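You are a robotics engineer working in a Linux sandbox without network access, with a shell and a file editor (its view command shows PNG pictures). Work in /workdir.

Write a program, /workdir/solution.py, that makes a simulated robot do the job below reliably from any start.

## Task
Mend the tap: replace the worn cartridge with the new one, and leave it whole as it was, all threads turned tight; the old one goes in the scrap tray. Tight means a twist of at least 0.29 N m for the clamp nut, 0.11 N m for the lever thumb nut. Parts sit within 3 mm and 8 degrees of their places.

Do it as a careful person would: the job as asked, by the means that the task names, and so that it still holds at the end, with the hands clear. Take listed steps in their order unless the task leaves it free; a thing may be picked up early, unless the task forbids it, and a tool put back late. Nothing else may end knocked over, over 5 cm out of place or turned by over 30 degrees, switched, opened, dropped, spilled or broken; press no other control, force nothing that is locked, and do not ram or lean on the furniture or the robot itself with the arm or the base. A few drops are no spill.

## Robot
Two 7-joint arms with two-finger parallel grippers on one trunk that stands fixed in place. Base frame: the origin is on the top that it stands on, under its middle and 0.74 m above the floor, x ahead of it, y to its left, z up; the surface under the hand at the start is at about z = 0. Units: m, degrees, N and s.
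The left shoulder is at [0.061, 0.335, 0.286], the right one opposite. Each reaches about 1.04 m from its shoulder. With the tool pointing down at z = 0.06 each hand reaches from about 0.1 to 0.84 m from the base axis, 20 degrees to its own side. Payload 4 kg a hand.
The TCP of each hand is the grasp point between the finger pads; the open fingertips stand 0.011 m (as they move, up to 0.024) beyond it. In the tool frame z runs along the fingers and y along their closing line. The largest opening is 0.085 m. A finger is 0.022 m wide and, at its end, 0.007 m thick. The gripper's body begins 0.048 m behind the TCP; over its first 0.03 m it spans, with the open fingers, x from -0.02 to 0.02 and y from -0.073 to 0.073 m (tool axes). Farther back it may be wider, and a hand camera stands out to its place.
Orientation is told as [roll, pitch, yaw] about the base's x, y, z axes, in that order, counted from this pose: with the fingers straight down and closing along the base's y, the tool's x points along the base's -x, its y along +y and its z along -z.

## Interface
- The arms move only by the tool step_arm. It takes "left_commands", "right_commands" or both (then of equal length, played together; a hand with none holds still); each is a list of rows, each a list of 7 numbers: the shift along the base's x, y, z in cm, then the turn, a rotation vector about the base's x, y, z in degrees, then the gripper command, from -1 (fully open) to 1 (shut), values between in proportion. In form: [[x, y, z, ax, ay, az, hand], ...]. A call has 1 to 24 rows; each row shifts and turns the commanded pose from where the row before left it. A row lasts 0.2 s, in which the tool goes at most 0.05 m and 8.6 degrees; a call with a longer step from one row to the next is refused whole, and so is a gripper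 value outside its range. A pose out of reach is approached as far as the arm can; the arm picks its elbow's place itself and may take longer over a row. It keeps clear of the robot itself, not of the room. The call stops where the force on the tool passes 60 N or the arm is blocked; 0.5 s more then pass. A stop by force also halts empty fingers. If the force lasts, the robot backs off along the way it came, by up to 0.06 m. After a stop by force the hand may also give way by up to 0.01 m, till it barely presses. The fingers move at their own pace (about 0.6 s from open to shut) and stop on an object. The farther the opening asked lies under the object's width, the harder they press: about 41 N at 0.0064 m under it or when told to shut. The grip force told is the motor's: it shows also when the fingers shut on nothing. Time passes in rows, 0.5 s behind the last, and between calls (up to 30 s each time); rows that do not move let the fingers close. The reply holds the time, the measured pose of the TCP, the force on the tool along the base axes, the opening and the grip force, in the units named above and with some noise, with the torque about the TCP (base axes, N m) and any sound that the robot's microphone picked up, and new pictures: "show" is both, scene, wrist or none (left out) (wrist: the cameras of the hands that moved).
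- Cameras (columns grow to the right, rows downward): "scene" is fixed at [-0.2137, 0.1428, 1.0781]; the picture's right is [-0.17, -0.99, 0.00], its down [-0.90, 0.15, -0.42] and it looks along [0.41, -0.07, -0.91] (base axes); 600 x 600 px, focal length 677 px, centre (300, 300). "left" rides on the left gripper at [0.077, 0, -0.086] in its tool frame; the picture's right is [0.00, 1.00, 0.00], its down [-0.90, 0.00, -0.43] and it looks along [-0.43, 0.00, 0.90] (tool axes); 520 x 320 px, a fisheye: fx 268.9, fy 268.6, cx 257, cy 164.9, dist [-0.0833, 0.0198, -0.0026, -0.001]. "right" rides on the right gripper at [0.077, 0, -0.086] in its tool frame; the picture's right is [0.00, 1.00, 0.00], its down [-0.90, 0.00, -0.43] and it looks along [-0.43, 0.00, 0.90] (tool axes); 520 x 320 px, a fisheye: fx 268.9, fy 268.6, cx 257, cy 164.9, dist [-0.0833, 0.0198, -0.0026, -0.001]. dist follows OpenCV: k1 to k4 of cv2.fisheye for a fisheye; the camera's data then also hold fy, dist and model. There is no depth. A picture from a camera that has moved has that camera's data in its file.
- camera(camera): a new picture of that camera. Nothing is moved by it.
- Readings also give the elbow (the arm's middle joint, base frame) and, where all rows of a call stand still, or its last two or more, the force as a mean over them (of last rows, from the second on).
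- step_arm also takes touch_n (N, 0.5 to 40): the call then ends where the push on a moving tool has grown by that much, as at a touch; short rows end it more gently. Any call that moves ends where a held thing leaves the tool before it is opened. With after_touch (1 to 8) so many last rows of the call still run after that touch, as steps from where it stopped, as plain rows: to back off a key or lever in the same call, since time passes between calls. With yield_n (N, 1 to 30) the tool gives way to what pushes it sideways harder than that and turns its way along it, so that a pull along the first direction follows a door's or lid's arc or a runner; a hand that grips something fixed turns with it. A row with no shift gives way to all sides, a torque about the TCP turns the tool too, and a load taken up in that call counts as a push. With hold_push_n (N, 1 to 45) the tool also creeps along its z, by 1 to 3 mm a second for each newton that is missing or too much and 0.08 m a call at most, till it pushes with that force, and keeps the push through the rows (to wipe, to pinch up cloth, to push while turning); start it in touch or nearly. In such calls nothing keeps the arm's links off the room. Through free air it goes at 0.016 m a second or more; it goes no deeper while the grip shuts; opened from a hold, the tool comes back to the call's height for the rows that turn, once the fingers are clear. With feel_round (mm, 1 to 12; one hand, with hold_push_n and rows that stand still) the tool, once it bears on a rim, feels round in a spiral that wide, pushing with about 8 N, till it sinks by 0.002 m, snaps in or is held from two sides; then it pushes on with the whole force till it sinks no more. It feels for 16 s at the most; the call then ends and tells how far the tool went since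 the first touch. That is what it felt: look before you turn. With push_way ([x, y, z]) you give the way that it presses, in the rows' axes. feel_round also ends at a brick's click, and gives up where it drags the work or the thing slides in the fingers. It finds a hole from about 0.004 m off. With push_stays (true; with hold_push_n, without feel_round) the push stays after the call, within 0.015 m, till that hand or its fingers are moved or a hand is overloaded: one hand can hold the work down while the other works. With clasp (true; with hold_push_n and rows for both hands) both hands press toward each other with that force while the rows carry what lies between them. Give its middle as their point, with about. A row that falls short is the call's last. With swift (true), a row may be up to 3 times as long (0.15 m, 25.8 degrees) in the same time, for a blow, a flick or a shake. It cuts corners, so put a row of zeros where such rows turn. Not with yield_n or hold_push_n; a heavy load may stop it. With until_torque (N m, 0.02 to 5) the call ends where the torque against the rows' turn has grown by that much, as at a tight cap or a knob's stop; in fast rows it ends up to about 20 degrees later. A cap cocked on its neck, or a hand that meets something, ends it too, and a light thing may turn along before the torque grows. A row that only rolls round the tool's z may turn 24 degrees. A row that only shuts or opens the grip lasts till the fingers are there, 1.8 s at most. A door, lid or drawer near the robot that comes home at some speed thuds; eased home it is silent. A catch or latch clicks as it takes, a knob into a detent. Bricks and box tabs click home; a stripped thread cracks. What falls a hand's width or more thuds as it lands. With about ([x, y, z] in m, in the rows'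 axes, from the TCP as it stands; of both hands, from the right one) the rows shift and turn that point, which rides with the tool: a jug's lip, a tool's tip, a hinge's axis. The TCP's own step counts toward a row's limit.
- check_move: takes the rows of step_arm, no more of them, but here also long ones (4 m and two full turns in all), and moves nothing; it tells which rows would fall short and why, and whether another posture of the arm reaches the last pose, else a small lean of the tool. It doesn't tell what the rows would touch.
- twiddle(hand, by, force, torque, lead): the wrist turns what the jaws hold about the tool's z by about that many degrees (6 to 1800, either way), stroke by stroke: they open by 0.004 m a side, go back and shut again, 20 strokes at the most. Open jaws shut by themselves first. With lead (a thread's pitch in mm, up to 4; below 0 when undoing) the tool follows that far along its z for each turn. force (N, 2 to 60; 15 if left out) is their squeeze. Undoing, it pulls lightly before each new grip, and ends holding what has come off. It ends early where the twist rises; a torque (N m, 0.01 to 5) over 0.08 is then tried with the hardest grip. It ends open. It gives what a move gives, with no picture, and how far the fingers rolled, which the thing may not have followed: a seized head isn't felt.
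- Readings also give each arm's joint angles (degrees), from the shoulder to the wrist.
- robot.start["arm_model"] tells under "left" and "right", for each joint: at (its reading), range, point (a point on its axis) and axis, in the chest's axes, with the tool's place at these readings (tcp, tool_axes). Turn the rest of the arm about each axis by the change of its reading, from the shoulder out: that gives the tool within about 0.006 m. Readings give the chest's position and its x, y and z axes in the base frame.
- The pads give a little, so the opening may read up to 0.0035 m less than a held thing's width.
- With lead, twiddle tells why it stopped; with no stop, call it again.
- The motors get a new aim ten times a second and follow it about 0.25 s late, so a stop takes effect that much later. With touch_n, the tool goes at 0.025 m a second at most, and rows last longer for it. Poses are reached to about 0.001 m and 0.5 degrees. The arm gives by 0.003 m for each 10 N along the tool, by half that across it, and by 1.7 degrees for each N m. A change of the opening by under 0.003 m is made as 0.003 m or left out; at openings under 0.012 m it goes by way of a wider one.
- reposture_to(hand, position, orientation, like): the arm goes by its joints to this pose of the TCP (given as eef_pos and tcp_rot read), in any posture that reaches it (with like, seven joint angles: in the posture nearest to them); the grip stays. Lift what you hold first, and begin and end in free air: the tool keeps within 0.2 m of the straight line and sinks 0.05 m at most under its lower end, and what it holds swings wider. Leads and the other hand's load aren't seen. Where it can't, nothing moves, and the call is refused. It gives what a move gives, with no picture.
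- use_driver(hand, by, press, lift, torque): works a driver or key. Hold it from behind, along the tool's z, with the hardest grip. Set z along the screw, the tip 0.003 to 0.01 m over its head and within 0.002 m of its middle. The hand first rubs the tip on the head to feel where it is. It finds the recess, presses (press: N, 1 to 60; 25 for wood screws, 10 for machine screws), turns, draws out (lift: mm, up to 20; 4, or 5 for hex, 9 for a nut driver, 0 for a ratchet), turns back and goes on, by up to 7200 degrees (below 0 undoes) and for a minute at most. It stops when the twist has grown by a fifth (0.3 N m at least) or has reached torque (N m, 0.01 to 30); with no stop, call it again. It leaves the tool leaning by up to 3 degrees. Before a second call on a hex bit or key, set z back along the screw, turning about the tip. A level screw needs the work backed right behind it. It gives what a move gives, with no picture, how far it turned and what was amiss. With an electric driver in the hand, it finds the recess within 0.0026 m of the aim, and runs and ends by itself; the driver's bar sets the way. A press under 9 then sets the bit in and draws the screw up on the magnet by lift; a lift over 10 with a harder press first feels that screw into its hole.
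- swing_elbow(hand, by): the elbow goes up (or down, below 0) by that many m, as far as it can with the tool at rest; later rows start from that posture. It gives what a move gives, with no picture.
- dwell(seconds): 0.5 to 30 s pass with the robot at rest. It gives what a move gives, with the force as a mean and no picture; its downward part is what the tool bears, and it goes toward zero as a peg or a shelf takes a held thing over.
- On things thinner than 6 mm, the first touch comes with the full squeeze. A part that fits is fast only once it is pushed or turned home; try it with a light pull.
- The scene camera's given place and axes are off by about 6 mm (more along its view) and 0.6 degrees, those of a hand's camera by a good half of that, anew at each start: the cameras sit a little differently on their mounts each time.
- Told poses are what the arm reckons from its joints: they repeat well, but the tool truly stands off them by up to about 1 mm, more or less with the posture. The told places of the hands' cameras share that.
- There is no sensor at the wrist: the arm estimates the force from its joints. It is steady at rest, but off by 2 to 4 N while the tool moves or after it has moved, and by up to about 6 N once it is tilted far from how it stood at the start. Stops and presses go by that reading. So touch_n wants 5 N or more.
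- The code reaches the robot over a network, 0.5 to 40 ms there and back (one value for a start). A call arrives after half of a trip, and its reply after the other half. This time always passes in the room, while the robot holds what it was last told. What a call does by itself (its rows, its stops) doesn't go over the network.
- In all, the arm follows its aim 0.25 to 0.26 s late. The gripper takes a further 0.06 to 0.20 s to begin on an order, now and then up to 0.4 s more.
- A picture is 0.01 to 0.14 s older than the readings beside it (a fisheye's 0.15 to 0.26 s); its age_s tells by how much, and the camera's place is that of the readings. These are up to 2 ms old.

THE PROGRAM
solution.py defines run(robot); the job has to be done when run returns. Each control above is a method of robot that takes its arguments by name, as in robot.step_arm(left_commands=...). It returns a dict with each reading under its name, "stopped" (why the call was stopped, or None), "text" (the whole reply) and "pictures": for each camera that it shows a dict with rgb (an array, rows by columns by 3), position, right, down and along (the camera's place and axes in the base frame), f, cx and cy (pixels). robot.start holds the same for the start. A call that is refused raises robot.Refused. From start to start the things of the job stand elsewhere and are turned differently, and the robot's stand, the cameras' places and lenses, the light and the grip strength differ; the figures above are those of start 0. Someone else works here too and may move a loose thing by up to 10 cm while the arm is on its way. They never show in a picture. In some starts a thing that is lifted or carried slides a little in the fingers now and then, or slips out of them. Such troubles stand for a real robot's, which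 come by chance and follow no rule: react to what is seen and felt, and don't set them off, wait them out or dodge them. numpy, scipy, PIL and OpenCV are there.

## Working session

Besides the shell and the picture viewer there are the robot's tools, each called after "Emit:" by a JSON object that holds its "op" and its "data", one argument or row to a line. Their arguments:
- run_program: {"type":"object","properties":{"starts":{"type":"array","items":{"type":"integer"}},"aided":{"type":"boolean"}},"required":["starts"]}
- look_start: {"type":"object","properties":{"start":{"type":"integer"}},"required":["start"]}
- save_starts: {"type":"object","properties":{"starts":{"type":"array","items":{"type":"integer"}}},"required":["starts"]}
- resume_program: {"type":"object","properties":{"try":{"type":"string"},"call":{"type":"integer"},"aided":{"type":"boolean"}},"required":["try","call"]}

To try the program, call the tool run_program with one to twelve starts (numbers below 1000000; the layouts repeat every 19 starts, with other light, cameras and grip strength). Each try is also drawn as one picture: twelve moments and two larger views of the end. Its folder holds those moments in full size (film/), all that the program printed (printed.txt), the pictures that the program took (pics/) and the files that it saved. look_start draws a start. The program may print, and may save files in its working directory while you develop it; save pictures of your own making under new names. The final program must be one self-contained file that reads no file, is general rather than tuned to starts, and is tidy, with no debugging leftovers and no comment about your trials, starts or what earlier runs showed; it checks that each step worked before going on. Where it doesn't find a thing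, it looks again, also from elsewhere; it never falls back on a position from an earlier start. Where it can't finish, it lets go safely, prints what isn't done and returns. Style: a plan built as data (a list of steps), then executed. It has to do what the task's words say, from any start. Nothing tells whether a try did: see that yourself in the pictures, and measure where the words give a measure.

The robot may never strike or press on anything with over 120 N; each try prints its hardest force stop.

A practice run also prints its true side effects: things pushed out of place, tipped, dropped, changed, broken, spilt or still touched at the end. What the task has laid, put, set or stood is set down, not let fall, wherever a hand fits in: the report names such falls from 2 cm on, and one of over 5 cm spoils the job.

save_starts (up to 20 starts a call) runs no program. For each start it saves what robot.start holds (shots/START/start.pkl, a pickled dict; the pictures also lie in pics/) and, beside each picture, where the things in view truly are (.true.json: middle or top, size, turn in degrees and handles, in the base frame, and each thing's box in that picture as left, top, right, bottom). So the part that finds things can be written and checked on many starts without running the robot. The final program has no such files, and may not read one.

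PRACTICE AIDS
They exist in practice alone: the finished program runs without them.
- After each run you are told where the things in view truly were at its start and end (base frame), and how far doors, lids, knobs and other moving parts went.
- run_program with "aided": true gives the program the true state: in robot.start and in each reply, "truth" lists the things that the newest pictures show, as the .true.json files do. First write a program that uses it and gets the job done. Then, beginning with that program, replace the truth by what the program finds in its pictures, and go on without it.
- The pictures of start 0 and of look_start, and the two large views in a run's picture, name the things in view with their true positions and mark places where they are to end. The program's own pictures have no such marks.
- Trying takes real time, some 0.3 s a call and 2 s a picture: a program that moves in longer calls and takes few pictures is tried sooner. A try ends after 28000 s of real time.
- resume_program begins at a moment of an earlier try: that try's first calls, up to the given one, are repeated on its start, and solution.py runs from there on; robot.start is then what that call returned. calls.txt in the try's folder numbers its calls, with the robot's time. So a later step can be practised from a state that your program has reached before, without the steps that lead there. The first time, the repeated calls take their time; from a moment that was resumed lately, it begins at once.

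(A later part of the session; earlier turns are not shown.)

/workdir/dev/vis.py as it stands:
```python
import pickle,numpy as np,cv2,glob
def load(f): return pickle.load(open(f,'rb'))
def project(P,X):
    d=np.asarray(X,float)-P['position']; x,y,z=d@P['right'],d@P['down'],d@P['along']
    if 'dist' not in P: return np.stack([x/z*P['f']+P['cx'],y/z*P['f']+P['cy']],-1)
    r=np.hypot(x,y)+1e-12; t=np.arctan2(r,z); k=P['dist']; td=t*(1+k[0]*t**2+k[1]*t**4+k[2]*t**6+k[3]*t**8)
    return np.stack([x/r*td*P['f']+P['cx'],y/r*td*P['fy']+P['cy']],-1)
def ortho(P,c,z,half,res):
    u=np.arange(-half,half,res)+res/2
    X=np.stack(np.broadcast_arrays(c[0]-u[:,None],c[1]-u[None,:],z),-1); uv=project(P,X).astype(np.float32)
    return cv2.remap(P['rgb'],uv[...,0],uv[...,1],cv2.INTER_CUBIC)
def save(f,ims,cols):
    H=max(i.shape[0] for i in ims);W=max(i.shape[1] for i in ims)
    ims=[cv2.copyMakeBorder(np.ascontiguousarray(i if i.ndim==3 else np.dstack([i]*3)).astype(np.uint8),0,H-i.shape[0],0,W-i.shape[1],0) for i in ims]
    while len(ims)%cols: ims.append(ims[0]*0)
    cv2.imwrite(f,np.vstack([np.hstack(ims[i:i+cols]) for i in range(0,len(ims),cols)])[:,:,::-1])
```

```bash
cd /workdir; sed -n 800,1200p dev/main.py
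```

```text
    def travel(self, point, yaw, lean=0):
        """Goes up, and across to above a point."""
        self.rise()
        if point[1] < self.arm.point[1] - 0.1:
            self.arm.raise_elbow()
        self.arm.move(at_height(point, TRAVEL), yaw, lean)

    def go_to_lookout(self, point, yaw):
        self.rise()
        if not self.held:
            self.arm.opening = FULL_OPENING
        self.arm.raise_elbow()
        self.arm.move(point, yaw, 0)

    def seat_pose(self, part, above=0):
        body = self.poses[BODY]
        return Pose(at_height(body.foot, part.seat + above), body.yaw + part.seat_yaw)

    def put_on_tap(self, part):
        self.mounted.add(part)
        self.poses[part] = self.seat_pose(part)

    def take_hold(self, part):
        self.mounted.discard(part)
        self.held, self.held_yaw = part, self.arm.yaw - self.poses[part].yaw

    def release(self, pose):
        part, self.held = self.held, None
        self.poses[part] = pose
        self.arm.open(part.width + 0.015)

    def pick(self, part, failed):
        """Closes in on a loose part, watching it, and grips it. Tells whether it stayed put."""
        arm, best = self.arm, self.choose_hand(part, failed)
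        if not best:
            raise Setback(f"the {part.name} is out of reach")
        form, point, yaw = self.form(part), best.point, best.yaw
        arm.opening = part.width + 0.02
        self.travel(point, yaw, best.lean)
        clear = form.height - form.tips + 0.006
        arm.move_to_height(point[2] + clear + 0.03)
        for above in np.linspace(clear, 0, int(clear / 0.03) + 2):
            arrived = arm.lower(point[2] + above, pace=0.004) < point[2] + above + SEATED
            pose = self.look().refine(form, self.poses[part])
            if not arrived or pose.score < GOOD_MATCH:
                return False
            yaw += pose.yaw - self.poses[part].yaw
            self.note(part, pose)
            point = grip_point(form, pose.foot, yaw, best.lean)
            arm.move(point + (0, 0, above), yaw, best.lean)
        arm.grip(part.width)
        self.take_hold(part)
        return True

    def fetch(self, part):
        """Ends with the part in an upright hand and its heading known."""
        failed = []
        for _ in range(TRIES):
            self.arm.opening = part.width + 0.02
            self.locate(part)
            upright = self.form(part) is part
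            heading_known = upright and (part is not NEW or self.read_lugs(part))
            if not self.pick(part, failed):
                failed.append(self.arm.yaw)
            elif not upright:
                self.turn_over(part)
            elif heading_known and abs(self.arm.lean) < 3:
                return
            else:
                self.park()
        raise Setback(f"the {part.name} could not be picked up")

    def set_down(self, spot):
        """Sets the held part down by feel, however it may have slid in the fingers."""
        self.travel(spot.point, spot.yaw, spot.lean)
        self.arm.move_to_height(spot.point[2] + 0.04)
        self.arm.lower(spot.point[2] - 0.008)
        self.release(Pose(spot.foot, spot.yaw - self.held_yaw, form=self.form(self.held)))

    def park(self):
        self.set_down(self.choose_spot(self.held))
        self.rise()

    def turn_over(self, part):
        """Takes the held part to a free place and turns it there until it lies flat or stands."""
        stem_ahead = self.form(part).period == 360 and abs(nearest(self.held_yaw, 0)) > 90
        leans = TURNING_LEANS[::-1] if stem_ahead else TURNING_LEANS
        spot = self.choose_spot(part, leans)
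        self.set_down(spot)
        while self.form(part).after:
            if self.form(part) is LEVER_ON_SIDE:
                self.topple(part, spot, np.sign(leans[0]) * tool_axes(spot.yaw)[:, 0])
            else:
                self.tumble(part, spot, leans)
        self.rise()

    def tumble(self, part, spot, leans):
        """Gives a quarter turn to the part that lies between the open fingers."""
        arm, form = self.arm, self.form(part)
        start, end = quarter_turn(form, spot.foot, spot.yaw, leans)
        arm.move_to_height(arm.point[2] + 0.015)
        arm.move(start + (0, 0, 0.015), spot.yaw, leans[0])
        if arm.lower(start[2]) > start[2] + SEATED:
            raise Setback(f"the fingers do not get around the {part.name}")
        arm.grip(part.width)
        self.take_hold(part)
        arm.move_to_height(max(start[2], end[2]) + 0.02)
        arm.move(end + (0, 0, 0.02), lean=leans[1])
        arm.lower(end[2] - 0.008)
        self.release(Pose(spot.foot, self.poses[part].yaw if form.period else spot.yaw, form=form.after))

    def topple(self, part, spot, ahead):
        """Nudges the lever, which stands on the rim of its hub, over onto its foot."""
        arm, level = self.arm, 0.028 + tip_length(0)
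        arm.move_to_height(level + 0.035)
        arm.open(0)
        arm.move(at_height(spot.foot - 0.035 * ahead, level + 0.035), lean=0)
        arm.lower(level, pace=0.004)
        arm.move(arm.point + 0.04 * ahead, pace=0.003)
        self.poses[part] = Pose(spot.foot + 0.025 * ahead, self.poses[part].yaw - 90)

    def let_go(self):
        """Frees the hand and lifts it clear; a part that it holds is put down on the table."""
        if self.held and self.arm.holding:
            self.park()
        elif self.held:
            self.fallen.add(self.held)
            self.release(Pose(at_height(self.arm.point, 0), self.arm.yaw - self.held_yaw))
        elif self.arm.holding:
            self.arm.open(self.arm.read("opening") + 0.015)
        self.rise()

    # Working on the tap

    def reach_for(self, part, yaw):
        """Brings the open fingers down around a part on the tap."""
        arm, point = self.arm, grip_point(part, self.seat_pose(part).foot)
        arm.opening = part.width + 0.02
        self.travel(point, yaw)
        arm.move_to_height(point[2] + part.height - part.tips + 0.01)
        if arm.lower(point[2], pace=0.004) > point[2] + 0.008:
            raise Setback(f"the fingers do not get around the {part.name}")

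    def swing_back(self, part, yaw, above):
        """Takes a new grip on a nut that stands that far above its seat."""
        self.arm.open(part.width + 0.012)
        self.arm.move(yaw=yaw, lean=0, spin=20)
        self.arm.rest(1)
        self.arm.move(grip_point(part, self.seat_pose(part, above).foot), yaw, 0)

    def comes_along(self):
        """Tries the gripped nut with a light pull."""
        arm = self.arm
        start, before = arm.point, arm.height
        arm.move(start + (0, 0, 0.004))
        if arm.height - before > 0.0025:
            return True
        arm.move(start)
        return False

    def unscrew(self, part):
        arm, rise = self.arm, part.thread.pitch * np.ptp(STROKE) / 360
        for stroke in range(2 * part.thread.turns + 6):
            self.swing_back(part, STROKE[0], min(stroke * rise, part.stand_off))
            arm.grip(part.width)
            arm.move(arm.point + (0, 0, rise), STROKE[1], spin=20)
            if self.comes_along():
                return
        raise Setback(f"the {part.name} does not come off its thread")

    def lift_off(self, part):
        arm = self.arm
        self.reach_for(part, nearest(self.poses[BODY].yaw, -180, 180) if part is LEVER else WORK_YAW)
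        if part.thread:
            self.unscrew(part)
        else:
            arm.grip(part.width)
        self.take_hold(part)
        arm.move(arm.point + (0, 0, 0.02), pace=0.004)
        self.rise()

    def wiggle(self, part):
        """Turns a keyed part to and fro under a light push until it drops in."""
        arm = self.arm
        yaw, rests = arm.yaw, arm.height
        pushed = at_height(arm.point, rests - 0.005)
        for angle in (side * size for size in range(3, 25, 3) for side in (1, -1)):
            if not arm.move(pushed, yaw + angle, spin=1.5, until_torque=0.3):
                break
            if arm.height < rests - 0.0025:
                break
        arm.move_to_height(arm.height + 0.001)

    def feel_round(self, part):
        self.arm.rest(3, hold_push_n=8, feel_round=4)

    def insert(self, part):
        """Lowers the held part onto the tap as far as it goes without being fastened."""
        arm, seat = self.arm, self.seat_pose(part, part.stand_off)
        point = grip_point(part, seat.foot)
        yaw = nearest(seat.yaw + self.held_yaw, easy_yaw(point), part.period or 360)
        yaw = yaw if part.period else STROKE[1] if part.thread else np.clip(yaw, *STROKE)
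        self.travel(point, yaw)
        arm.rest(2)
        arm.move(at_height(point, TRAVEL), yaw, 0)
        remedies = [self.feel_round, self.wiggle] * 2 if part.period else [self.feel_round] * 2
        while arm.lower(point[2] - 0.005) > point[2] + SEATED:
            if not remedies:
                raise Setback(f"the {part.name} does not go down to its place")
            remedies.pop(0)(part)

    def screw_on(self, part):
        """Starts the held nut on its thread, runs it down and tightens it."""
        arm, thread = self.arm, part.thread
        arm.move(at_height(arm.point, arm.height - 0.0015), STROKE[0], spin=15)
        arm.move_to_height(arm.height)
        if self.comes_along():
            raise Setback(f"the {part.name} has not caught its thread")
        self.release(self.seat_pose(part))
        self.mounted.add(part)
        to_go = thread.turns - np.ptp(STROKE) / 360
        for _ in range(4 * thread.turns):
            self.swing_back(part, STROKE[1], max(to_go, 0) * thread.pitch)
            arm.grip(part.width)
            sink = np.clip(to_go, 0, 0.5) * thread.pitch
            free = arm.move(arm.point - (0, 0, sink), STROKE[0], spin=15, until_torque=thread.snug)
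            to_go -= (STROKE[1] - arm.yaw) / 360
            if to_go < (-0.5 if free else 0.25):
                break
        for _ in range(3):
            self.swing_back(part, -120, 0)
            stop = arm.call("twiddle", hand=arm.side, by=360, force=60, torque=thread.tight,
                            lead=1000 * thread.pitch)
            arm.resync()
            if "rose to the torque" in stop:
                return arm.open(part.width + 0.02)
        raise Setback(f"the {part.name} does not get tight")

    def touch_top(self, part, force=None):
        """Sets the fingertips on a part, presses it if asked to, and tells how high it stands."""
        arm = self.arm
        top = self.seat_pose(part, part.height + tip_length(part.probe)).foot
        arm.move_to_height(top[2] + 0.015)
        arm.open(part.probe)
        arm.rest(1)
        arm.move(top + (0, 0, 0.012), lean=0)
        excess = arm.lower(top[2] - 0.006) - top[2]
        if force:
            arm.rest(8, hold_push_n=force)
            arm.move_to_height(top[2] + 0.03)
            arm.rest(1)
        return excess

    def snap_home(self, part):
        for force in (40, 45, 45):
            if not self.arm.snapped:
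                self.touch_top(part, force)
        if not self.arm.snapped:
            raise Setback(f"the {part.name} does not snap home")

    # The steps of the plan

    def clear_left_arm(self):
        left = Arm(self.robot, "left")
        swing = np.angle(complex(*(np.array(LEFT_REST[:2]) - SHOULDER[:2] * (1, -1)))
                         / complex(*(left.point[:2] - SHOULDER[:2] * (1, -1))), deg=True)
        twist = left.read("joint angles")[6]
        left.move(LEFT_REST, left.yaw + swing + twist - np.clip(twist, -90, 90), 0)
        self.arm = Arm(self.robot, "right")

    def survey(self):
        """Finds the tap, the tray and the new cartridge, and maps the free table."""
        self.poses, shots = {}, []
        for point, yaw in LOOKOUTS[:3]:
            self.go_to_lookout(point, yaw)
            shots.append(self.arm.shoot())
        self.mount = find_mount([shot.picture for shot in shots])
        views = [View(shot, self.mount) for shot in shots]
        self.search(TAP, views)
        tap = self.poses.pop(TAP)
        for yaw in (STROKE[0], STROKE[0] + 90, STROKE[0] + 180):
            self.arm.move(at_height(tap.foot, 0.27), yaw, 0)
            views.append(self.look())
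        ways = [[view.refine(TAP, Pose(tap.foot, nearest(tap.yaw + half_turn, 0)), reach=0.012)
                 for view in views[-3:]] for half_turn in (0, 180)]
        fits = max(ways, key=lambda way: sum(fit.score for fit in way))
        if min(fits[0].score, fits[2].score) < GOOD_MATCH:
            raise Setback("the tap does not show clearly from above")
        self.poses[BODY] = Pose((fits[0].foot + fits[2].foot) / 2, np.median([f.yaw for f in fits]))
        for part in self.mounted:
            self.poses[part] = self.seat_pose(part)
        self.search(TRAY, views)
        self.search(NEW, views)
        self.ground = Relief.surveyed(views, self.poses)

    def centre_on_stem(self):
        """Takes the tap's axis from the bared thumb nut, seen from two opposite sides."""
        seat, fits = self.seat_pose(THUMB_NUT), []
        self.arm.opening = 0.06
        for yaw in (STROKE[0] + 180, STROKE[0]):
            self.travel(seat.foot, yaw)
            self.arm.move(grip_point(THUMB_NUT, seat.foot) + (0, 0, 0.025))
            fits.append(self.look().refine(THUMB_NUT, seat, reach=0.005))
        if min(fit.score for fit in fits) < GOOD_MATCH:
            raise Setback("the thumb nut does not show on the tap")
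        axis = at_height((fits[0].foot + fits[1].foot) / 2, 0)
        self.poses[BODY] = self.poses[BODY]._replace(foot=axis)

    def take_off(self, part):
        if part in self.mounted:
            self.lift_off(part)
            self.park()
        else:
            self.locate(part)

    def scrap(self, part):
        """Stands the worn cartridge in the tray and sees that it is there."""
        if part in self.mounted:
            self.lift_off(part)
        else:
            self.fetch(part)
        for _ in range(3):
            tray, spot = self.poses[TRAY], self.choose_tray_spot(part)
            if not spot:
                raise Setback("the tray is out of reach")
            self.travel(spot.point, spot.yaw)
            seen = self.scan(self.look(), TRAY, tray.foot, 0.1)
            if seen.score > GOOD_MATCH:
                self.note(TRAY, seen)
                if np.linalg.norm(seen.foot - tray.foot) < 0.006:
                    break
            else:
                self.search(TRAY)
        else:
            raise Setback("the tray is not where it was")
        self.set_down(spot)
        self.rise()
        if self.look().refine(part, self.poses[part], reach=0.02).score < GOOD_MATCH:
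            raise Setback(f"the {part.name} does not stand in the tray")

    def fit(self, part):
        """Puts a part on the tap, fastens it and feels that it is home."""
        if part in self.mounted:
            self.take_off(part)
        self.fetch(part)
        self.arm.snapped = False
        self.insert(part)
        if part.thread:
            self.screw_on(part)
        else:
            self.release(self.seat_pose(part))
            self.mounted.add(part)
        if part.snaps:
            self.snap_home(part)
        if part.probe is not None and abs(self.touch_top(part)) > SEATED:
            raise Setback(f"the {part.name} is not at its place")
        self.rise()

    def straighten(self, part):
        """Turns the lever, within its play on the stem, until it points along the spout."""
        seat = self.seat_pose(part)
        yaw = nearest(seat.yaw, -180, 180)
        for _ in range(3):
            self.travel(seat.foot, yaw)
            seen = self.look().refine(part, seat, reach=0.003)
            self.note(part, seen)
            if seen.score < GOOD_MATCH:
                raise Setback(f"the {part.name} does not show on the tap")
            if abs(seen.yaw - seat.yaw) < 3:
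                return
            self.reach_for(part, yaw + seen.yaw - seat.yaw)
            self.arm.grip(part.width)
            self.arm.move(yaw=yaw, spin=2, until_torque=0.3)
            self.arm.open(part.width + 0.015)
        raise Setback(f"the {part.name} does not point along the spout")

    def withdraw(self):
        self.arm.opening = FULL_OPENING
        self.arm.move_to_height(TRAVEL + 0.03)
        self.arm.move(*LOOKOUTS[0])

    def carry_out(self, step):
        for tries_left in reversed(range(TRIES)):
            try:
                return step.action(self, *step.parts)
            except Setback:
                if not tries_left:
                    raise
                self.let_go()


Step = namedtuple("Step", "title action parts", defaults=((),))

PLAN = [
    Step("move the left arm aside", Job.clear_left_arm),
    Step("find the tap, the tray and the new cartridge", Job.survey),
    Step("take off the cap", Job.take_off, (CAP,)),
    Step("centre on the stem", Job.centre_on_stem),
    *(Step(f"take off the {part.name}", Job.take_off, (part,)) for part in STACK[-2::-1]),
    Step("put the worn cartridge in the scrap tray", Job.scrap, (WORN,)),
```

```bash
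cd /workdir; sed -n 1200,1230p dev/main.py; echo ------; cat dev/tail.py; echo ------; cat dev/x2.py; echo ------; cat dev/build.sh dev/ed.py; echo -----; cat dev/off.py; echo -----; cat dev/t4.py; echo ----; cat dev/t6.py; echo ----; cat dev/t7.py
```

```text
    Step("put the worn cartridge in the scrap tray", Job.scrap, (WORN,)),
    *(Step(f"fit the {part.name}", Job.fit, (part,)) for part in (NEW, CLAMP_NUT, RING, DOME, LEVER)),
    Step("straighten the lever", Job.straighten, (LEVER,)),
    *(Step(f"fit the {part.name}", Job.fit, (part,)) for part in (THUMB_NUT, CAP)),
    Step("take the hand away", Job.withdraw),
]


def run(robot):
    job = Job(robot)
    for index, step in enumerate(PLAN):
        try:
            job.carry_out(step)
        except (Setback, robot.Refused) as reason:
            print(f"Stopped: {reason}.")
            print("Not done: " + "; ".join(left.title for left in PLAN[index:]) + ".")
            try:
                job.let_go()
            except (Setback, robot.Refused) as hindrance:
                print(f"The hand could not be cleared: {hindrance}.")
            return
    print("The tap is mended and the worn cartridge is in the scrap tray.")
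------


# ======== dev tail
import pickle, sys, traceback
_LOG=open('log.txt','w'); _T={}; _S=dict(n=0,miny=0,setbacks=[],t=0)
_FULL={CAP:'lever cap',THUMB_NUT:'lever thumb nut',LEVER:'tap lever',DOME:'tap dome',RING:'heat stop ring',CLAMP_NUT:'clamp nut',WORN:'worn cartridge',NEW:'new cartridge',TRAY:'scrap tray'}
def _L(*a): print(*a,file=_LOG,flush=True)
def _who():
    f=sys._getframe(2); out=[]
    while f:
        n=f.f_code.co_name
        if n in ('carry_out','run'): break
        if n not in('play','call','move','move_to_height','<lambda>') and not n.startswith('_'): out.append(n)
        f=f.f_back
    return '<'.join(out[:3])
_call=Arm.call
def _c(s,control,**k):
    stop=_call(s,control,**k); r=s.reply; h=s.side; _S['n']+=1; _S['t']=r['t']
    f=lambda k,m=1,d=1:' '.join(f'{v*m:.{d}f}' for v in np.atleast_1d(r[h+'_'+k]))
    extra=[l[:150] for l in r['text'].split('\n') if not l.startswith(("left_","right_","t:","chest","left joints","right joints","stops so far","hardest"))]
    _L(f"{_S['n']} {_who()} t{r['t']:.0f} p {f('eef_pos',1000)} r {f('tcp_rot')} F {f('contact_force',1,0)} T {r[h+'_ft_torque'][2]:.2f} o {f('opening',1000)} g{f('grasp_force',1,0)} q7 {r[h+'_joint angles'][6]:.0f} ey {r[h+'_elbow'][1]:.2f}",extra or '')
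    if h=='right': _S['miny']=min(_S['miny'],r['right_elbow'][1])
    if r.get('pictures'):
        for t in r.get('truth') or []:
            if 'centre' in t: _T[t['name']]=t
        for cam,P in r['pictures'].items():
            P=dict(P); P.update(tcp=np.array(r[h+'_eef_pos']),R=tool_axes(*r[h+'_tcp_rot'][::-1]),truth=r.get('truth'),opening=r[h+'_opening'])
            pickle.dump(P,open(f"{_S['n']:03d}_{_who().split('<')[-1]}.pkl",'wb'))
    return stop
Arm.call=_c
_cf=Arm.can_follow
def _f(s,*p):
    ok=_cf(s,*p); _S['n']+=1
    if not ok: _L(f"{_S['n']} check X",np.round(p[-1]*[1000,1000,1000,1,1,1]))
    return ok
Arm.can_follow=_f
def _true(thing):
    t=_T.get(_FULL.get(thing))
    if not t: return None
    c=np.array([*t['centre'][:2],t['foot_top_z'][0]]); y=t['yaw']
    if thing is LEVER: y+=90; c[:2]+=0.03*np.array([np.cos(np.radians(y)),np.sin(np.radians(y))])
    return c,y,t['tilt']
_note=Job.note
def _n(s,thing,pose):
    t=_true(thing); old=s.poses.get(thing)
    _L('   NOTE',thing.name,f'{pose.score:.2f}',np.round(pose.foot*1000,1),round(float(pose.yaw),1),*(['err',np.round((pose.foot-t[0])*1000,1),round(float(nearest(pose.yaw-t[1],0,thing.period or 1e-9)),1),'tilt',t[2]] if t else []),'MOVED' if old and np.linalg.norm(old.foot-pose.foot)>0.012 else '')
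    _note(s,thing,pose)
Job.note=_n
_init=Setback.__init__
def _i(s,*a): _L('   SETBACK',*a); _S['setbacks'].append(f"{_S['n']}:{a[0][:60]}"); _init(s,*a)
Setback.__init__=_i
_co=Job.carry_out
def _o(s,step):
    _L('##',step.title); _co(s,step)
    if step.action in(Job.survey,Job.centre_on_stem):
        t=_T.get('tap dome'); _L('   AXIS',np.round(s.poses[BODY].foot*1000,1),s.poses[BODY].yaw,t and t['centre'],'mount',np.round(s.mount*[1000,1000,1000,1],1))
Job.carry_out=_o
_run=run
def run(robot):
    try: _run(robot)
    except Exception: print(traceback.format_exc()[-900:])
    print('t',round(_S['t']),'calls',_S['n'],'elbow',round(_S['miny'],2),_S['setbacks'][:8])
------


def snap(job,tag,spot):
    arm=job.arm; keep=arm.pose.copy(); part=job._p; pose=job.poses[part]
    def sh(k):
        s=arm.shoot(); P=dict(s.picture); P.update(tcp=s.point,R=s.axes,truth=arm.reply.get('truth'),opening=s.opening,foot=pose.foot,yaw=pose.yaw,mount=job.mount)
        pickle.dump(P,open(f"d_{tag}_{k}.pkl",'wb'))
    job.rise(); t=_T.get(_FULL[part])
    for k,(dy,h,off) in enumerate(((0,0.25,0),(50,0.25,0),(50,0.09,0),(-40,0.07,0.077))):
        yaw=spot.yaw+(dy if spot.yaw<-140 else -dy)
        p=at_height(spot.foot-off*tool_axes(yaw)[:,0],h+(0.03 if part is DOME else 0))
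        if not arm.can_follow(np.r_[p,yaw,0,0]): continue
        arm.move(p,yaw,0); sh(k)
    t=_T.get(_FULL[part]); _L('   STATE',tag,t['tilt'],np.round((np.array(t['centre'])-spot.foot)*1000))
    _S['setbacks'].append(f"{tag}:{t['tilt']}")
    arm.move(at_height(keep[:3],0.13),keep[3],keep[4]); arm.move(keep[:3]+(0,0,0.0),keep[3],keep[4])
def exercise(job,part):
    job._p=part; job.lift_off(part); name=part.name.split()[0]
    if part is LEVER:
        job.set_down(job.choose_spot(part)); job.rise(); return
    spot=job.choose_spot(part,TURNING_LEANS); job.set_down(spot)
    side,inv=FALLEN[part]
    job.poses[part]=job.poses[part]._replace(form=replace(part,after=side))
    job.tumble(part,spot,TURNING_LEANS); snap(job,name+'_side',spot)
    job.poses[part]=job.poses[part]._replace(form=replace(side,after=inv))
    job.tumble(part,spot,TURNING_LEANS); snap(job,name+'_inv',spot)
    job.tumble(part,spot,TURNING_LEANS); job.tumble(part,spot,TURNING_LEANS); snap(job,name+'_up',spot)
    job.rise()
def run(robot):
    job=Job(robot)
    try:
        job.clear_left_arm(); job.survey()
        for part in STACK[::-1]:
            _L('##',part.name)
            try: exercise(job,part)
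            except Setback: job.let_go()
            if part is CAP: job.centre_on_stem()
    except Exception: print(traceback.format_exc()[-900:])
    print('t',round(_S['t']),'calls',_S['n'],'elbow',round(_S['miny'],2),_S['setbacks'])
------
cd /workdir; cat dev/main.py dev/tail.py $1 > solution.py; python -c "import ast;ast.parse(open('solution.py').read())"
class Ed:
    def __init__(s,f='dev/main.py'): s.f=f; s.s=open(f).read()
    def rep(s,a,b):
        assert s.s.count(a)==1,(s.s.count(a),a)
        s.s=s.s.replace(a,b)
    def between(s,a,b,new):
        assert s.s.count(a)==1,(s.s.count(a),a)
        i=s.s.index(a); j=s.s.index(b,i); s.s=s.s[:i]+new+s.s[j:]
    def save(s): open(s.f,'w').write(s.s)
-----
import sys; sys.path.insert(0,'dev')
import numpy as np, cv2, glob, time, os
from vis import load, save
import main as M
from main import *
np.set_printoptions(precision=2,suppress=True,linewidth=200)
FULL={CAP:'lever cap',THUMB_NUT:'lever thumb nut',LEVER:'tap lever',DOME:'tap dome',RING:'heat stop ring',CLAMP_NUT:'clamp nut',WORN:'worn cartridge',NEW:'new cartridge',TRAY:'scrap tray'}
SHORT=dict(cap=CAP,thumb=THUMB_NUT,lever=LEVER,dome=DOME,ring=RING,clamp=CLAMP_NUT,worn=WORN,new=NEW)
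def shot(P): return Shot(P,P['tcp'],P['R'],P['opening'])
def truth(P,part):
    t=[x for x in P['truth'] if x['name']==FULL[part] and 'centre' in x]
    if not t: return None
    t=t[0]; c=np.array([*t['centre'][:2],t['foot_top_z'][0]]); y=t['yaw']
    if part is LEVER: y+=90; c[:2]+=0.03*np.array([np.cos(np.radians(y)),np.sin(np.radians(y))])
    return Pose(c,y)
def mount(d,pat):
    f=d+'/mount.npy'
    if not os.path.exists(f): np.save(f,find_mount([load(f) for f in sorted(glob.glob(d+'/'+pat))[:3]]))
    return np.load(f)
def overlay(v,things=(),sc=1):
    im=cv2.resize(v.picture['rgb'],None,fx=sc,fy=sc,interpolation=cv2.INTER_CUBIC).copy()
    for shape,pose in things:
        for s in shape:
            if s[0]: cv2.polylines(im,[cv2.convexHull(np.int32(((v.pixels(corners(s,pose))+0.5)*sc-0.5)*16))],True,(255,255,0),1,shift=4)
    return im
-----
import sys,re,pickle; sys.path.insert(0,'dev')
from off import *
def job_of(d):
    c=d+'/job.pk'
    if not os.path.exists(c):
        fs=sorted(glob.glob(d+'/0*.pkl'))[:6]; m=mount(d,'00*_survey.pkl'); Ps=[load(f) for f in fs]
        views=[View(shot(P),m) for P in Ps]
        t=lambda p:[x for x in (truth(P,p) for P in Ps) if x][0]
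        bare=np.max([sample(v.bare,v.pixels(Relief.cells())) for v in views],axis=0)
        pickle.dump((bare,tuple(t(DOME))[:2],tuple(t(TRAY))[:2],tuple(t(NEW))[:2]),open(c,'wb'))
    bare,dome,tray,new=pickle.load(open(c,'rb'))
    j=Job(None); j.poses={BODY:Pose(at_height(dome[0],0),0),TRAY:Pose(*tray),NEW:Pose(*new)}
    class V:
        pass
    v=V(); v.bare=bare; v.pixels=lambda c: np.float32(np.dstack(np.meshgrid(np.arange(280),np.arange(200))))
    j.ground=Relief.surveyed([v],j.poses); return j
def show(j,masks):
    h=j.relief().heights; im=np.dstack([np.clip(h*1500,0,200)]*3).astype(np.uint8)
    for c,m in enumerate(masks): im[...,c][cv2.resize(np.uint8(m),(280,200),interpolation=0)>0]=255
    return cv2.resize(im[::-1,::-1],None,fx=1.4,fy=1.4,interpolation=0)
if __name__=='__main__':
    ims=[]
    for s in (39,40,42,43,44,45,46,47,48,49,50,51):
        j=job_of(f'runs/031_start{s}'); r=j.relief(); feet=Relief.cells()[::2,::2]; A=B=False
        for yaw in PARKING_YAWS:
            room,reach=np.min([j.margin(r,CLAMP_NUT,feet,yaw,l) for l in (0,50,-40)],axis=0)
            A=A|((room>0.005)&(reach>0.005)); B=B|(room>0.005)
        ims.append(show(j,[A,A&False,B]))
    save('dev/a.png',ims,4)
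----
import sys; sys.path.insert(0,'dev')
from off import *
np.set_printoptions(precision=2,suppress=True,linewidth=220)
def polar(v,c,rs):
    a=np.linspace(0,2*np.pi,48,endpoint=False)
    p=c+np.stack([np.outer(np.cos(a),rs),np.outer(np.sin(a),rs),np.zeros((48,len(rs)))],-1)
    return sample(v.shades,v.pixels(p)).mean(2)
for nm,part,rs in (('thumb',THUMB_NUT,np.arange(1,8.1,0.5)),('cap',CAP,np.arange(5,17.1,1)),('clamp',CLAMP_NUT,np.arange(10,25.1,1)),('dome',DOME,np.arange(6,29,1.5))):
    print(nm,rs)
    for st in ('up','inv'):
        for f in sorted(glob.glob(f'runs/032_*/d_{nm}_{st}_[23].pkl')):
            P=load(f); v=View(shot(P),P['mount']); t=truth(P,part) or Pose(P['foot'])
            p=v.refine(part,Pose(at_height(t.foot,0)),reach=0.003)
            g=polar(v,p.foot+(0,0,part.height),rs/1000)
            print(st,f[14:16],f[-5],f'{p.score:.2f}',np.int32(100*np.median(np.abs(np.diff(g,axis=1)),axis=0)))
----
import sys; sys.path.insert(0,'dev')
from off import *
# lever dot
for s in (43,44,46,50):
    d=f'runs/031_start{s}'; m=mount(d,'00*_survey.pkl')
    log=open(d+'/log.txt').read(); seg=log[log.index('## fit the lever'):log.index('## fit the thumb')]
    ns=[l.split()[0] for l in seg.split('\n') if 'shoot' in l]
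    for n in ns:
        P=load(f'{d}/{int(n):03d}_look.pkl'); v=View(shot(P),m); t=truth(P,LEVER)
        g=np.dstack(np.meshgrid(np.arange(-85,-55)/1000,np.arange(-12,13)/1000,[0.018])); r=sample(v.colours['red'],v.pixels(g@turn(t.yaw).T+t.foot))
        print(s,n,round(P['tcp'][2],3),'max %.2f sum %.1f'%(r.max(),r.sum()),np.round((g*r[...,None]).sum((0,1))/(r.sum()+1e-9)*1000,1)[:2],end=' | ')
    print()
# dome inverted
Ps=[load(f) for f in sorted(glob.glob('runs/032_*/d_dome_inv_*.pkl'))]; Vs=[View(shot(P),P['mount']) for P in Ps]
def ev(name,shape):
    th=Thing('x',shape); out=[]
    for P,v in zip(Ps,Vs):
        t=truth(P,DOME) or Pose(P['foot']); p=v.refine(th,Pose(at_height(t.foot,0)),reach=0.015); out.append((p.score,1000*np.linalg.norm((p.foot-t.foot)[:2])))
    o=np.array(out).reshape(-1,4,2); print(name,'score',o[...,0].mean(0),'min',o[...,0].min(0),'err',o[...,1].max(0))
print(len(Ps))
ev('up',DOME.shape)
for D,z in ((54,39),(50,30),(50,20),(48,15),(46,9)):
    ev((D,z),[cylinder(None,55,9,39),cylinder('grey',D,z,z),cylinder(None,25,2,2)])
ev('hull',[cylinder('grey',46,9,39,54),cylinder(None,25,2,2)])
ev('hull2',[cylinder('grey',46,15,30,50),cylinder(None,25,2,2)])
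for nm,part in (('cap',CAP),('dome',DOME),('stop',RING),('clamp',CLAMP_NUT),('thumb',THUMB_NUT)):
    out=[]
    for f in sorted(glob.glob(f'runs/032_*/d_{nm}_side_*.pkl')):
        P=load(f); v=View(shot(P),P['mount']); t=truth(P,part) or Pose(P['foot']); c=at_height(t.foot,0)
        if not v.shows(c): continue
        p=v.scan(FALLEN[part][0],c,0,None); q=v.scan(part,c,0,None)
        out.append(f"{f[-5]}:{p.score:.2f}/{q.score:.2f} e{1000*np.linalg.norm(p.foot-c):.0f}")
    print(nm,' '.join(out))
```

```bash
cd /workdir; cat dev/t5.py; cat dev/show.py; cat dev/lay.py; ls runs | tail -40; ls runs/032_start39 | head -80
```

```text
import sys; sys.path.insert(0,'dev')
from t4 import *
ims=[]
for s in (39,40,42,43,44,45,46,47,48,49,50,51):
    j=job_of(f'runs/031_start{s}'); r=j.relief(); feet=Relief.cells()[::2,::2]; Ms=[]
    for leans in ((50,-40),(60,-30)):
        A=False
        for yaw in range(-330,0,15):
            room,reach=j.margin(r,CLAMP_NUT,feet,yaw,0)
            for l in leans:
                p=grip_point(CLAMP_NUT,feet,yaw,l)
                room=np.minimum(room,r.clearance(p,yaw,l,0.064)); reach=np.minimum(reach,reach_margin(p,yaw,l))
            A=A|((room>0.005)&(reach>0.005)&(r.gap(feet,0)>0.035))
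        Ms.append(A)
    ims.append(show(j,[Ms[0],Ms[1]]))
save('dev/a.png',ims,4)
import sys; sys.path.insert(0,'dev')
from vis import *
import os
cols,sc=int(sys.argv[1]),float(sys.argv[2]); ims=[]
for f in sys.argv[3:]:
    P=load(f); im=cv2.resize(P['rgb'],None,fx=sc,fy=sc,interpolation=cv2.INTER_CUBIC).copy()
    cv2.putText(im,f.split('/')[1][9:]+':'+os.path.basename(f)[:-4],(3,14),0,0.5,(255,255,0),1); ims.append(im)
save('dev/a.png',ims,cols)
import json,pickle,numpy as np
for s in sorted(range(39),key=lambda s:(s%19,s)):
    T={}
    for c in ['scene','left','right']:
        for t in json.load(open(f'shots/{s}/pics/000_{c}.true.json'))['things']:
            if 'centre' in t: T[t['name']]=t
    st=pickle.load(open(f'shots/{s}/start.pkl','rb'))
    f=lambda n:(f"{T[n]['centre'][0]:.3f} {T[n]['centre'][1]:6.3f} {T[n]['yaw']:5.0f}" if n in T else '-'*18)
    print(f'{s:2d}',f('lever cap'),'|',f('new cartridge'),'|',f('scrap tray'),'|',f('leaflet'),'| R',np.round(st['right_eef_pos'],2),round(st['right_tcp_rot'][2]),'L',np.round(st['left_eef_pos'],2),round(st['left_tcp_rot'][2]))
025_start3
025_start4
025_start5
025_start6
025_start7
025_start8
026_start14
027_start0
027_start10
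027_start15
027_start16
027_start17
027_start18
027_start2
027_start24
027_start33
027_start4
027_start7
027_start9
028_start41
028_start45
029_start42
029_start57
030_start42
031_start39
031_start40
031_start42
031_start43
031_start44
031_start45
031_start46
031_start47
031_start48
031_start49
031_start50
031_start51
032_start39
032_start43
032_start44
032_start46
003_survey.pkl
005_survey.pkl
007_survey.pkl
009_look.pkl
011_look.pkl
013_look.pkl
026_look.pkl
030_look.pkl
119_sh.pkl
122_sh.pkl
125_sh.pkl
128_sh.pkl
143_sh.pkl
146_sh.pkl
149_sh.pkl
152_sh.pkl
176_sh.pkl
179_sh.pkl
182_sh.pkl
185_sh.pkl
226_sh.pkl
229_sh.pkl
232_sh.pkl
235_sh.pkl
250_sh.pkl
253_sh.pkl
256_sh.pkl
259_sh.pkl
292_sh.pkl
295_sh.pkl
298_sh.pkl
301_sh.pkl
316_sh.pkl
319_sh.pkl
322_sh.pkl
325_sh.pkl
349_sh.pkl
352_sh.pkl
355_sh.pkl
358_sh.pkl
calls.txt
d_dome_inv_0.pkl
d_dome_inv_1.pkl
d_dome_inv_2.pkl
d_dome_inv_3.pkl
d_dome_side_0.pkl
d_dome_side_1.pkl
d_dome_side_2.pkl
d_dome_side_3.pkl
d_stop_inv_0.pkl
d_stop_inv_1.pkl
d_stop_inv_2.pkl
d_stop_inv_3.pkl
d_stop_side_0.pkl
d_stop_side_1.pkl
d_stop_side_2.pkl
d_stop_side_3.pkl
d_stop_up_0.pkl
d_stop_up_1.pkl
d_stop_up_2.pkl
d_stop_up_3.pkl
d_thumb_inv_0.pkl
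d_thumb_inv_1.pkl
d_thumb_inv_2.pkl
d_thumb_inv_3.pkl
d_thumb_side_0.pkl
d_thumb_side_1.pkl
d_thumb_side_2.pkl
d_thumb_side_3.pkl
d_thumb_up_0.pkl
d_thumb_up_1.pkl
d_thumb_up_2.pkl
d_thumb_up_3.pkl
film
film.png
log.txt
pics
printed.txt
solution.py
```

```bash
cd /workdir; python dev/show.py 3 1 runs/032_start43/d_{cap,thumb,dome,clamp}_{up,inv,side}_3.pkl; ls runs/032_start43/d_*
```

```text
runs/032_start43/d_cap_inv_0.pkl
runs/032_start43/d_cap_inv_1.pkl
runs/032_start43/d_cap_inv_2.pkl
runs/032_start43/d_cap_inv_3.pkl
runs/032_start43/d_cap_side_0.pkl
runs/032_start43/d_cap_side_1.pkl
runs/032_start43/d_cap_side_2.pkl
runs/032_start43/d_cap_side_3.pkl
runs/032_start43/d_cap_up_0.pkl
runs/032_start43/d_cap_up_1.pkl
runs/032_start43/d_cap_up_2.pkl
runs/032_start43/d_cap_up_3.pkl
runs/032_start43/d_dome_inv_0.pkl
runs/032_start43/d_dome_inv_1.pkl
runs/032_start43/d_dome_inv_2.pkl
runs/032_start43/d_dome_inv_3.pkl
runs/032_start43/d_dome_side_0.pkl
runs/032_start43/d_dome_side_1.pkl
runs/032_start43/d_dome_side_2.pkl
runs/032_start43/d_dome_side_3.pkl
runs/032_start43/d_dome_up_0.pkl
runs/032_start43/d_dome_up_1.pkl
runs/032_start43/d_dome_up_2.pkl
runs/032_start43/d_dome_up_3.pkl
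runs/032_start43/d_thumb_inv_0.pkl
runs/032_start43/d_thumb_inv_1.pkl
runs/032_start43/d_thumb_inv_2.pkl
runs/032_start43/d_thumb_inv_3.pkl
runs/032_start43/d_thumb_side_0.pkl
runs/032_start43/d_thumb_side_1.pkl
runs/032_start43/d_thumb_side_2.pkl
runs/032_start43/d_thumb_side_3.pklTraceback (most recent call last):
  File "/workdir/dev/show.py", line 6, in <module>
    P=load(f); im=cv2.resize(P['rgb'],None,fx=sc,fy=sc,interpolation=cv2.INTER_CUBIC).copy()
  File "/workdir/dev/vis.py", line 2, in load
    def load(f): return pickle.load(open(f,'rb'))
                                    ~~~~^^^^^^^^
FileNotFoundError: [Errno 2] No such file or directory: 'runs/032_start43/d_thumb_up_3.pkl'
```

View /workdir/dev/a.png

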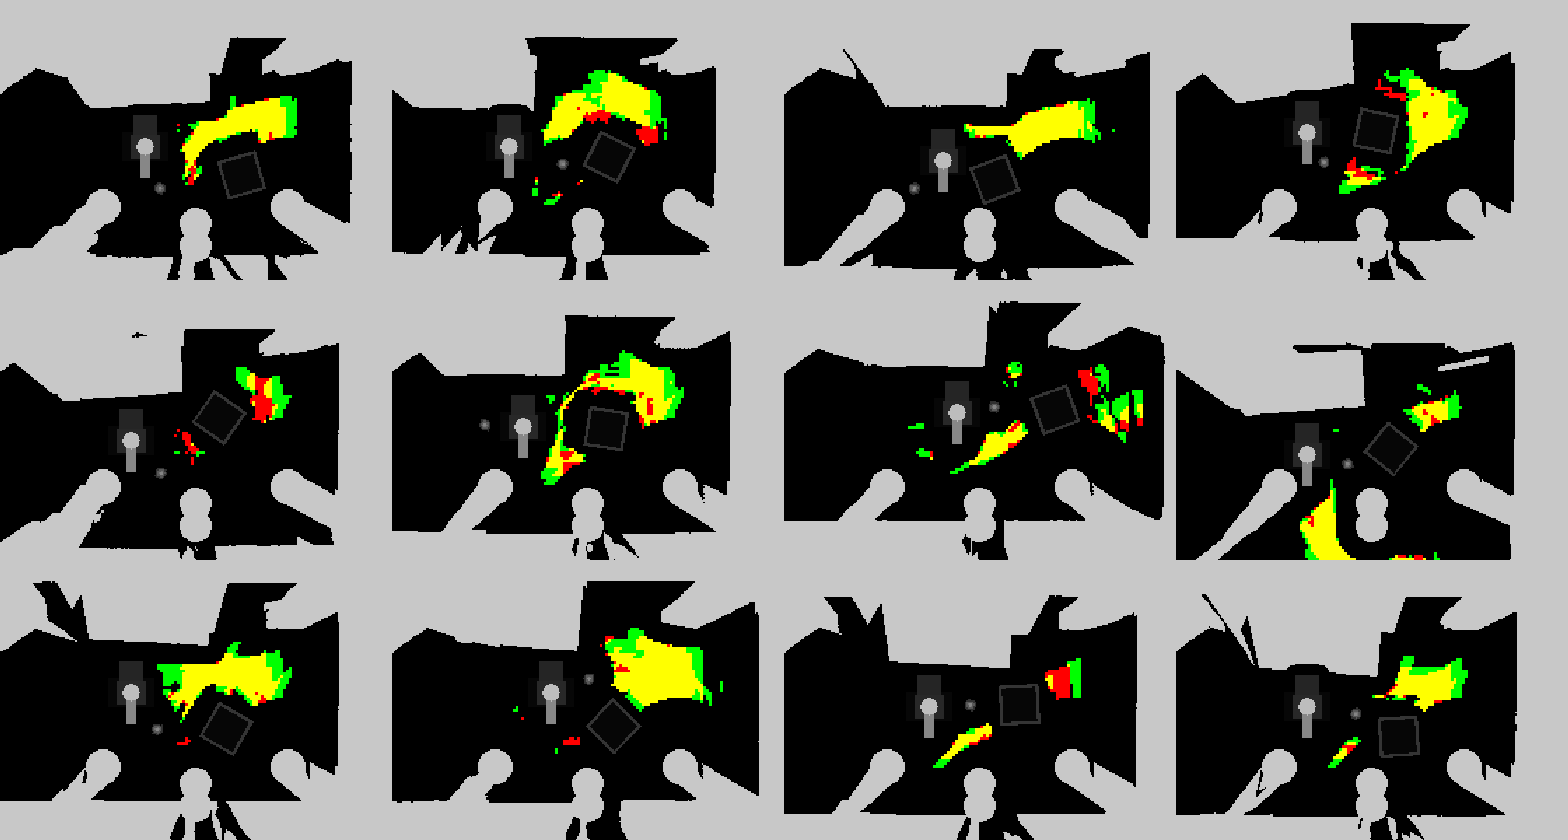

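```bash
cd /workdir; python dev/show.py 3 1 runs/032_start44/d_{cap,thumb,dome}_{up,inv,side}_3.pkl runs/032_start44/d_clamp_{up,inv,side}_3.pkl || ls runs/032_*/d_*_3.pkl
```

```text
runs/032_start39/d_dome_inv_3.pkl
runs/032_start39/d_dome_side_3.pkl
runs/032_start39/d_stop_inv_3.pkl
runs/032_start39/d_stop_side_3.pkl
runs/032_start39/d_stop_up_3.pkl
runs/032_start39/d_thumb_inv_3.pkl
runs/032_start39/d_thumb_side_3.pkl
runs/032_start39/d_thumb_up_3.pkl
runs/032_start43/d_cap_inv_3.pkl
runs/032_start43/d_cap_side_3.pkl
runs/032_start43/d_cap_up_3.pkl
runs/032_start43/d_dome_inv_3.pkl
runs/032_start43/d_dome_side_3.pkl
runs/032_start43/d_dome_up_3.pkl
runs/032_start43/d_thumb_inv_3.pkl
runs/032_start43/d_thumb_side_3.pkl
runs/032_start44/d_cap_inv_3.pkl
runs/032_start44/d_cap_side_3.pkl
runs/032_start44/d_cap_up_3.pkl
runs/032_start44/d_dome_inv_3.pkl
runs/032_start44/d_dome_side_3.pkl
runs/032_start44/d_dome_up_3.pkl
runs/032_start44/d_thumb_inv_3.pkl
runs/032_start44/d_thumb_side_3.pkl
runs/032_start44/d_thumb_up_3.pkl
runs/032_start46/d_cap_inv_3.pkl
runs/032_start46/d_cap_side_3.pkl
runs/032_start46/d_cap_up_3.pkl
runs/032_start46/d_clamp_inv_3.pkl
runs/032_start46/d_clamp_side_3.pkl
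runs/032_start46/d_clamp_up_3.pkl
runs/032_start46/d_dome_inv_3.pkl
runs/032_start46/d_dome_side_3.pkl
runs/032_start46/d_dome_up_3.pkl
runs/032_start46/d_stop_inv_3.pkl
runs/032_start46/d_stop_side_3.pkl
runs/032_start46/d_stop_up_3.pkl
runs/032_start46/d_thumb_inv_3.pkl
runs/032_start46/d_thumb_side_3.pkl
runs/032_start46/d_thumb_up_3.pklTraceback (most recent call last):
  File "/workdir/dev/show.py", line 6, in <module>
    P=load(f); im=cv2.resize(P['rgb'],None,fx=sc,fy=sc,interpolation=cv2.INTER_CUBIC).copy()
  File "/workdir/dev/vis.py", line 2, in load
    def load(f): return pickle.load(open(f,'rb'))
                                    ~~~~^^^^^^^^
FileNotFoundError: [Errno 2] No such file or directory: 'runs/032_start44/d_clamp_up_3.pkl'
```

```bash
cd /workdir; python dev/show.py 3 1 runs/032_start46/d_{cap,thumb,dome,clamp}_{up,inv,side}_3.pkl
```

```text
(no output)
```

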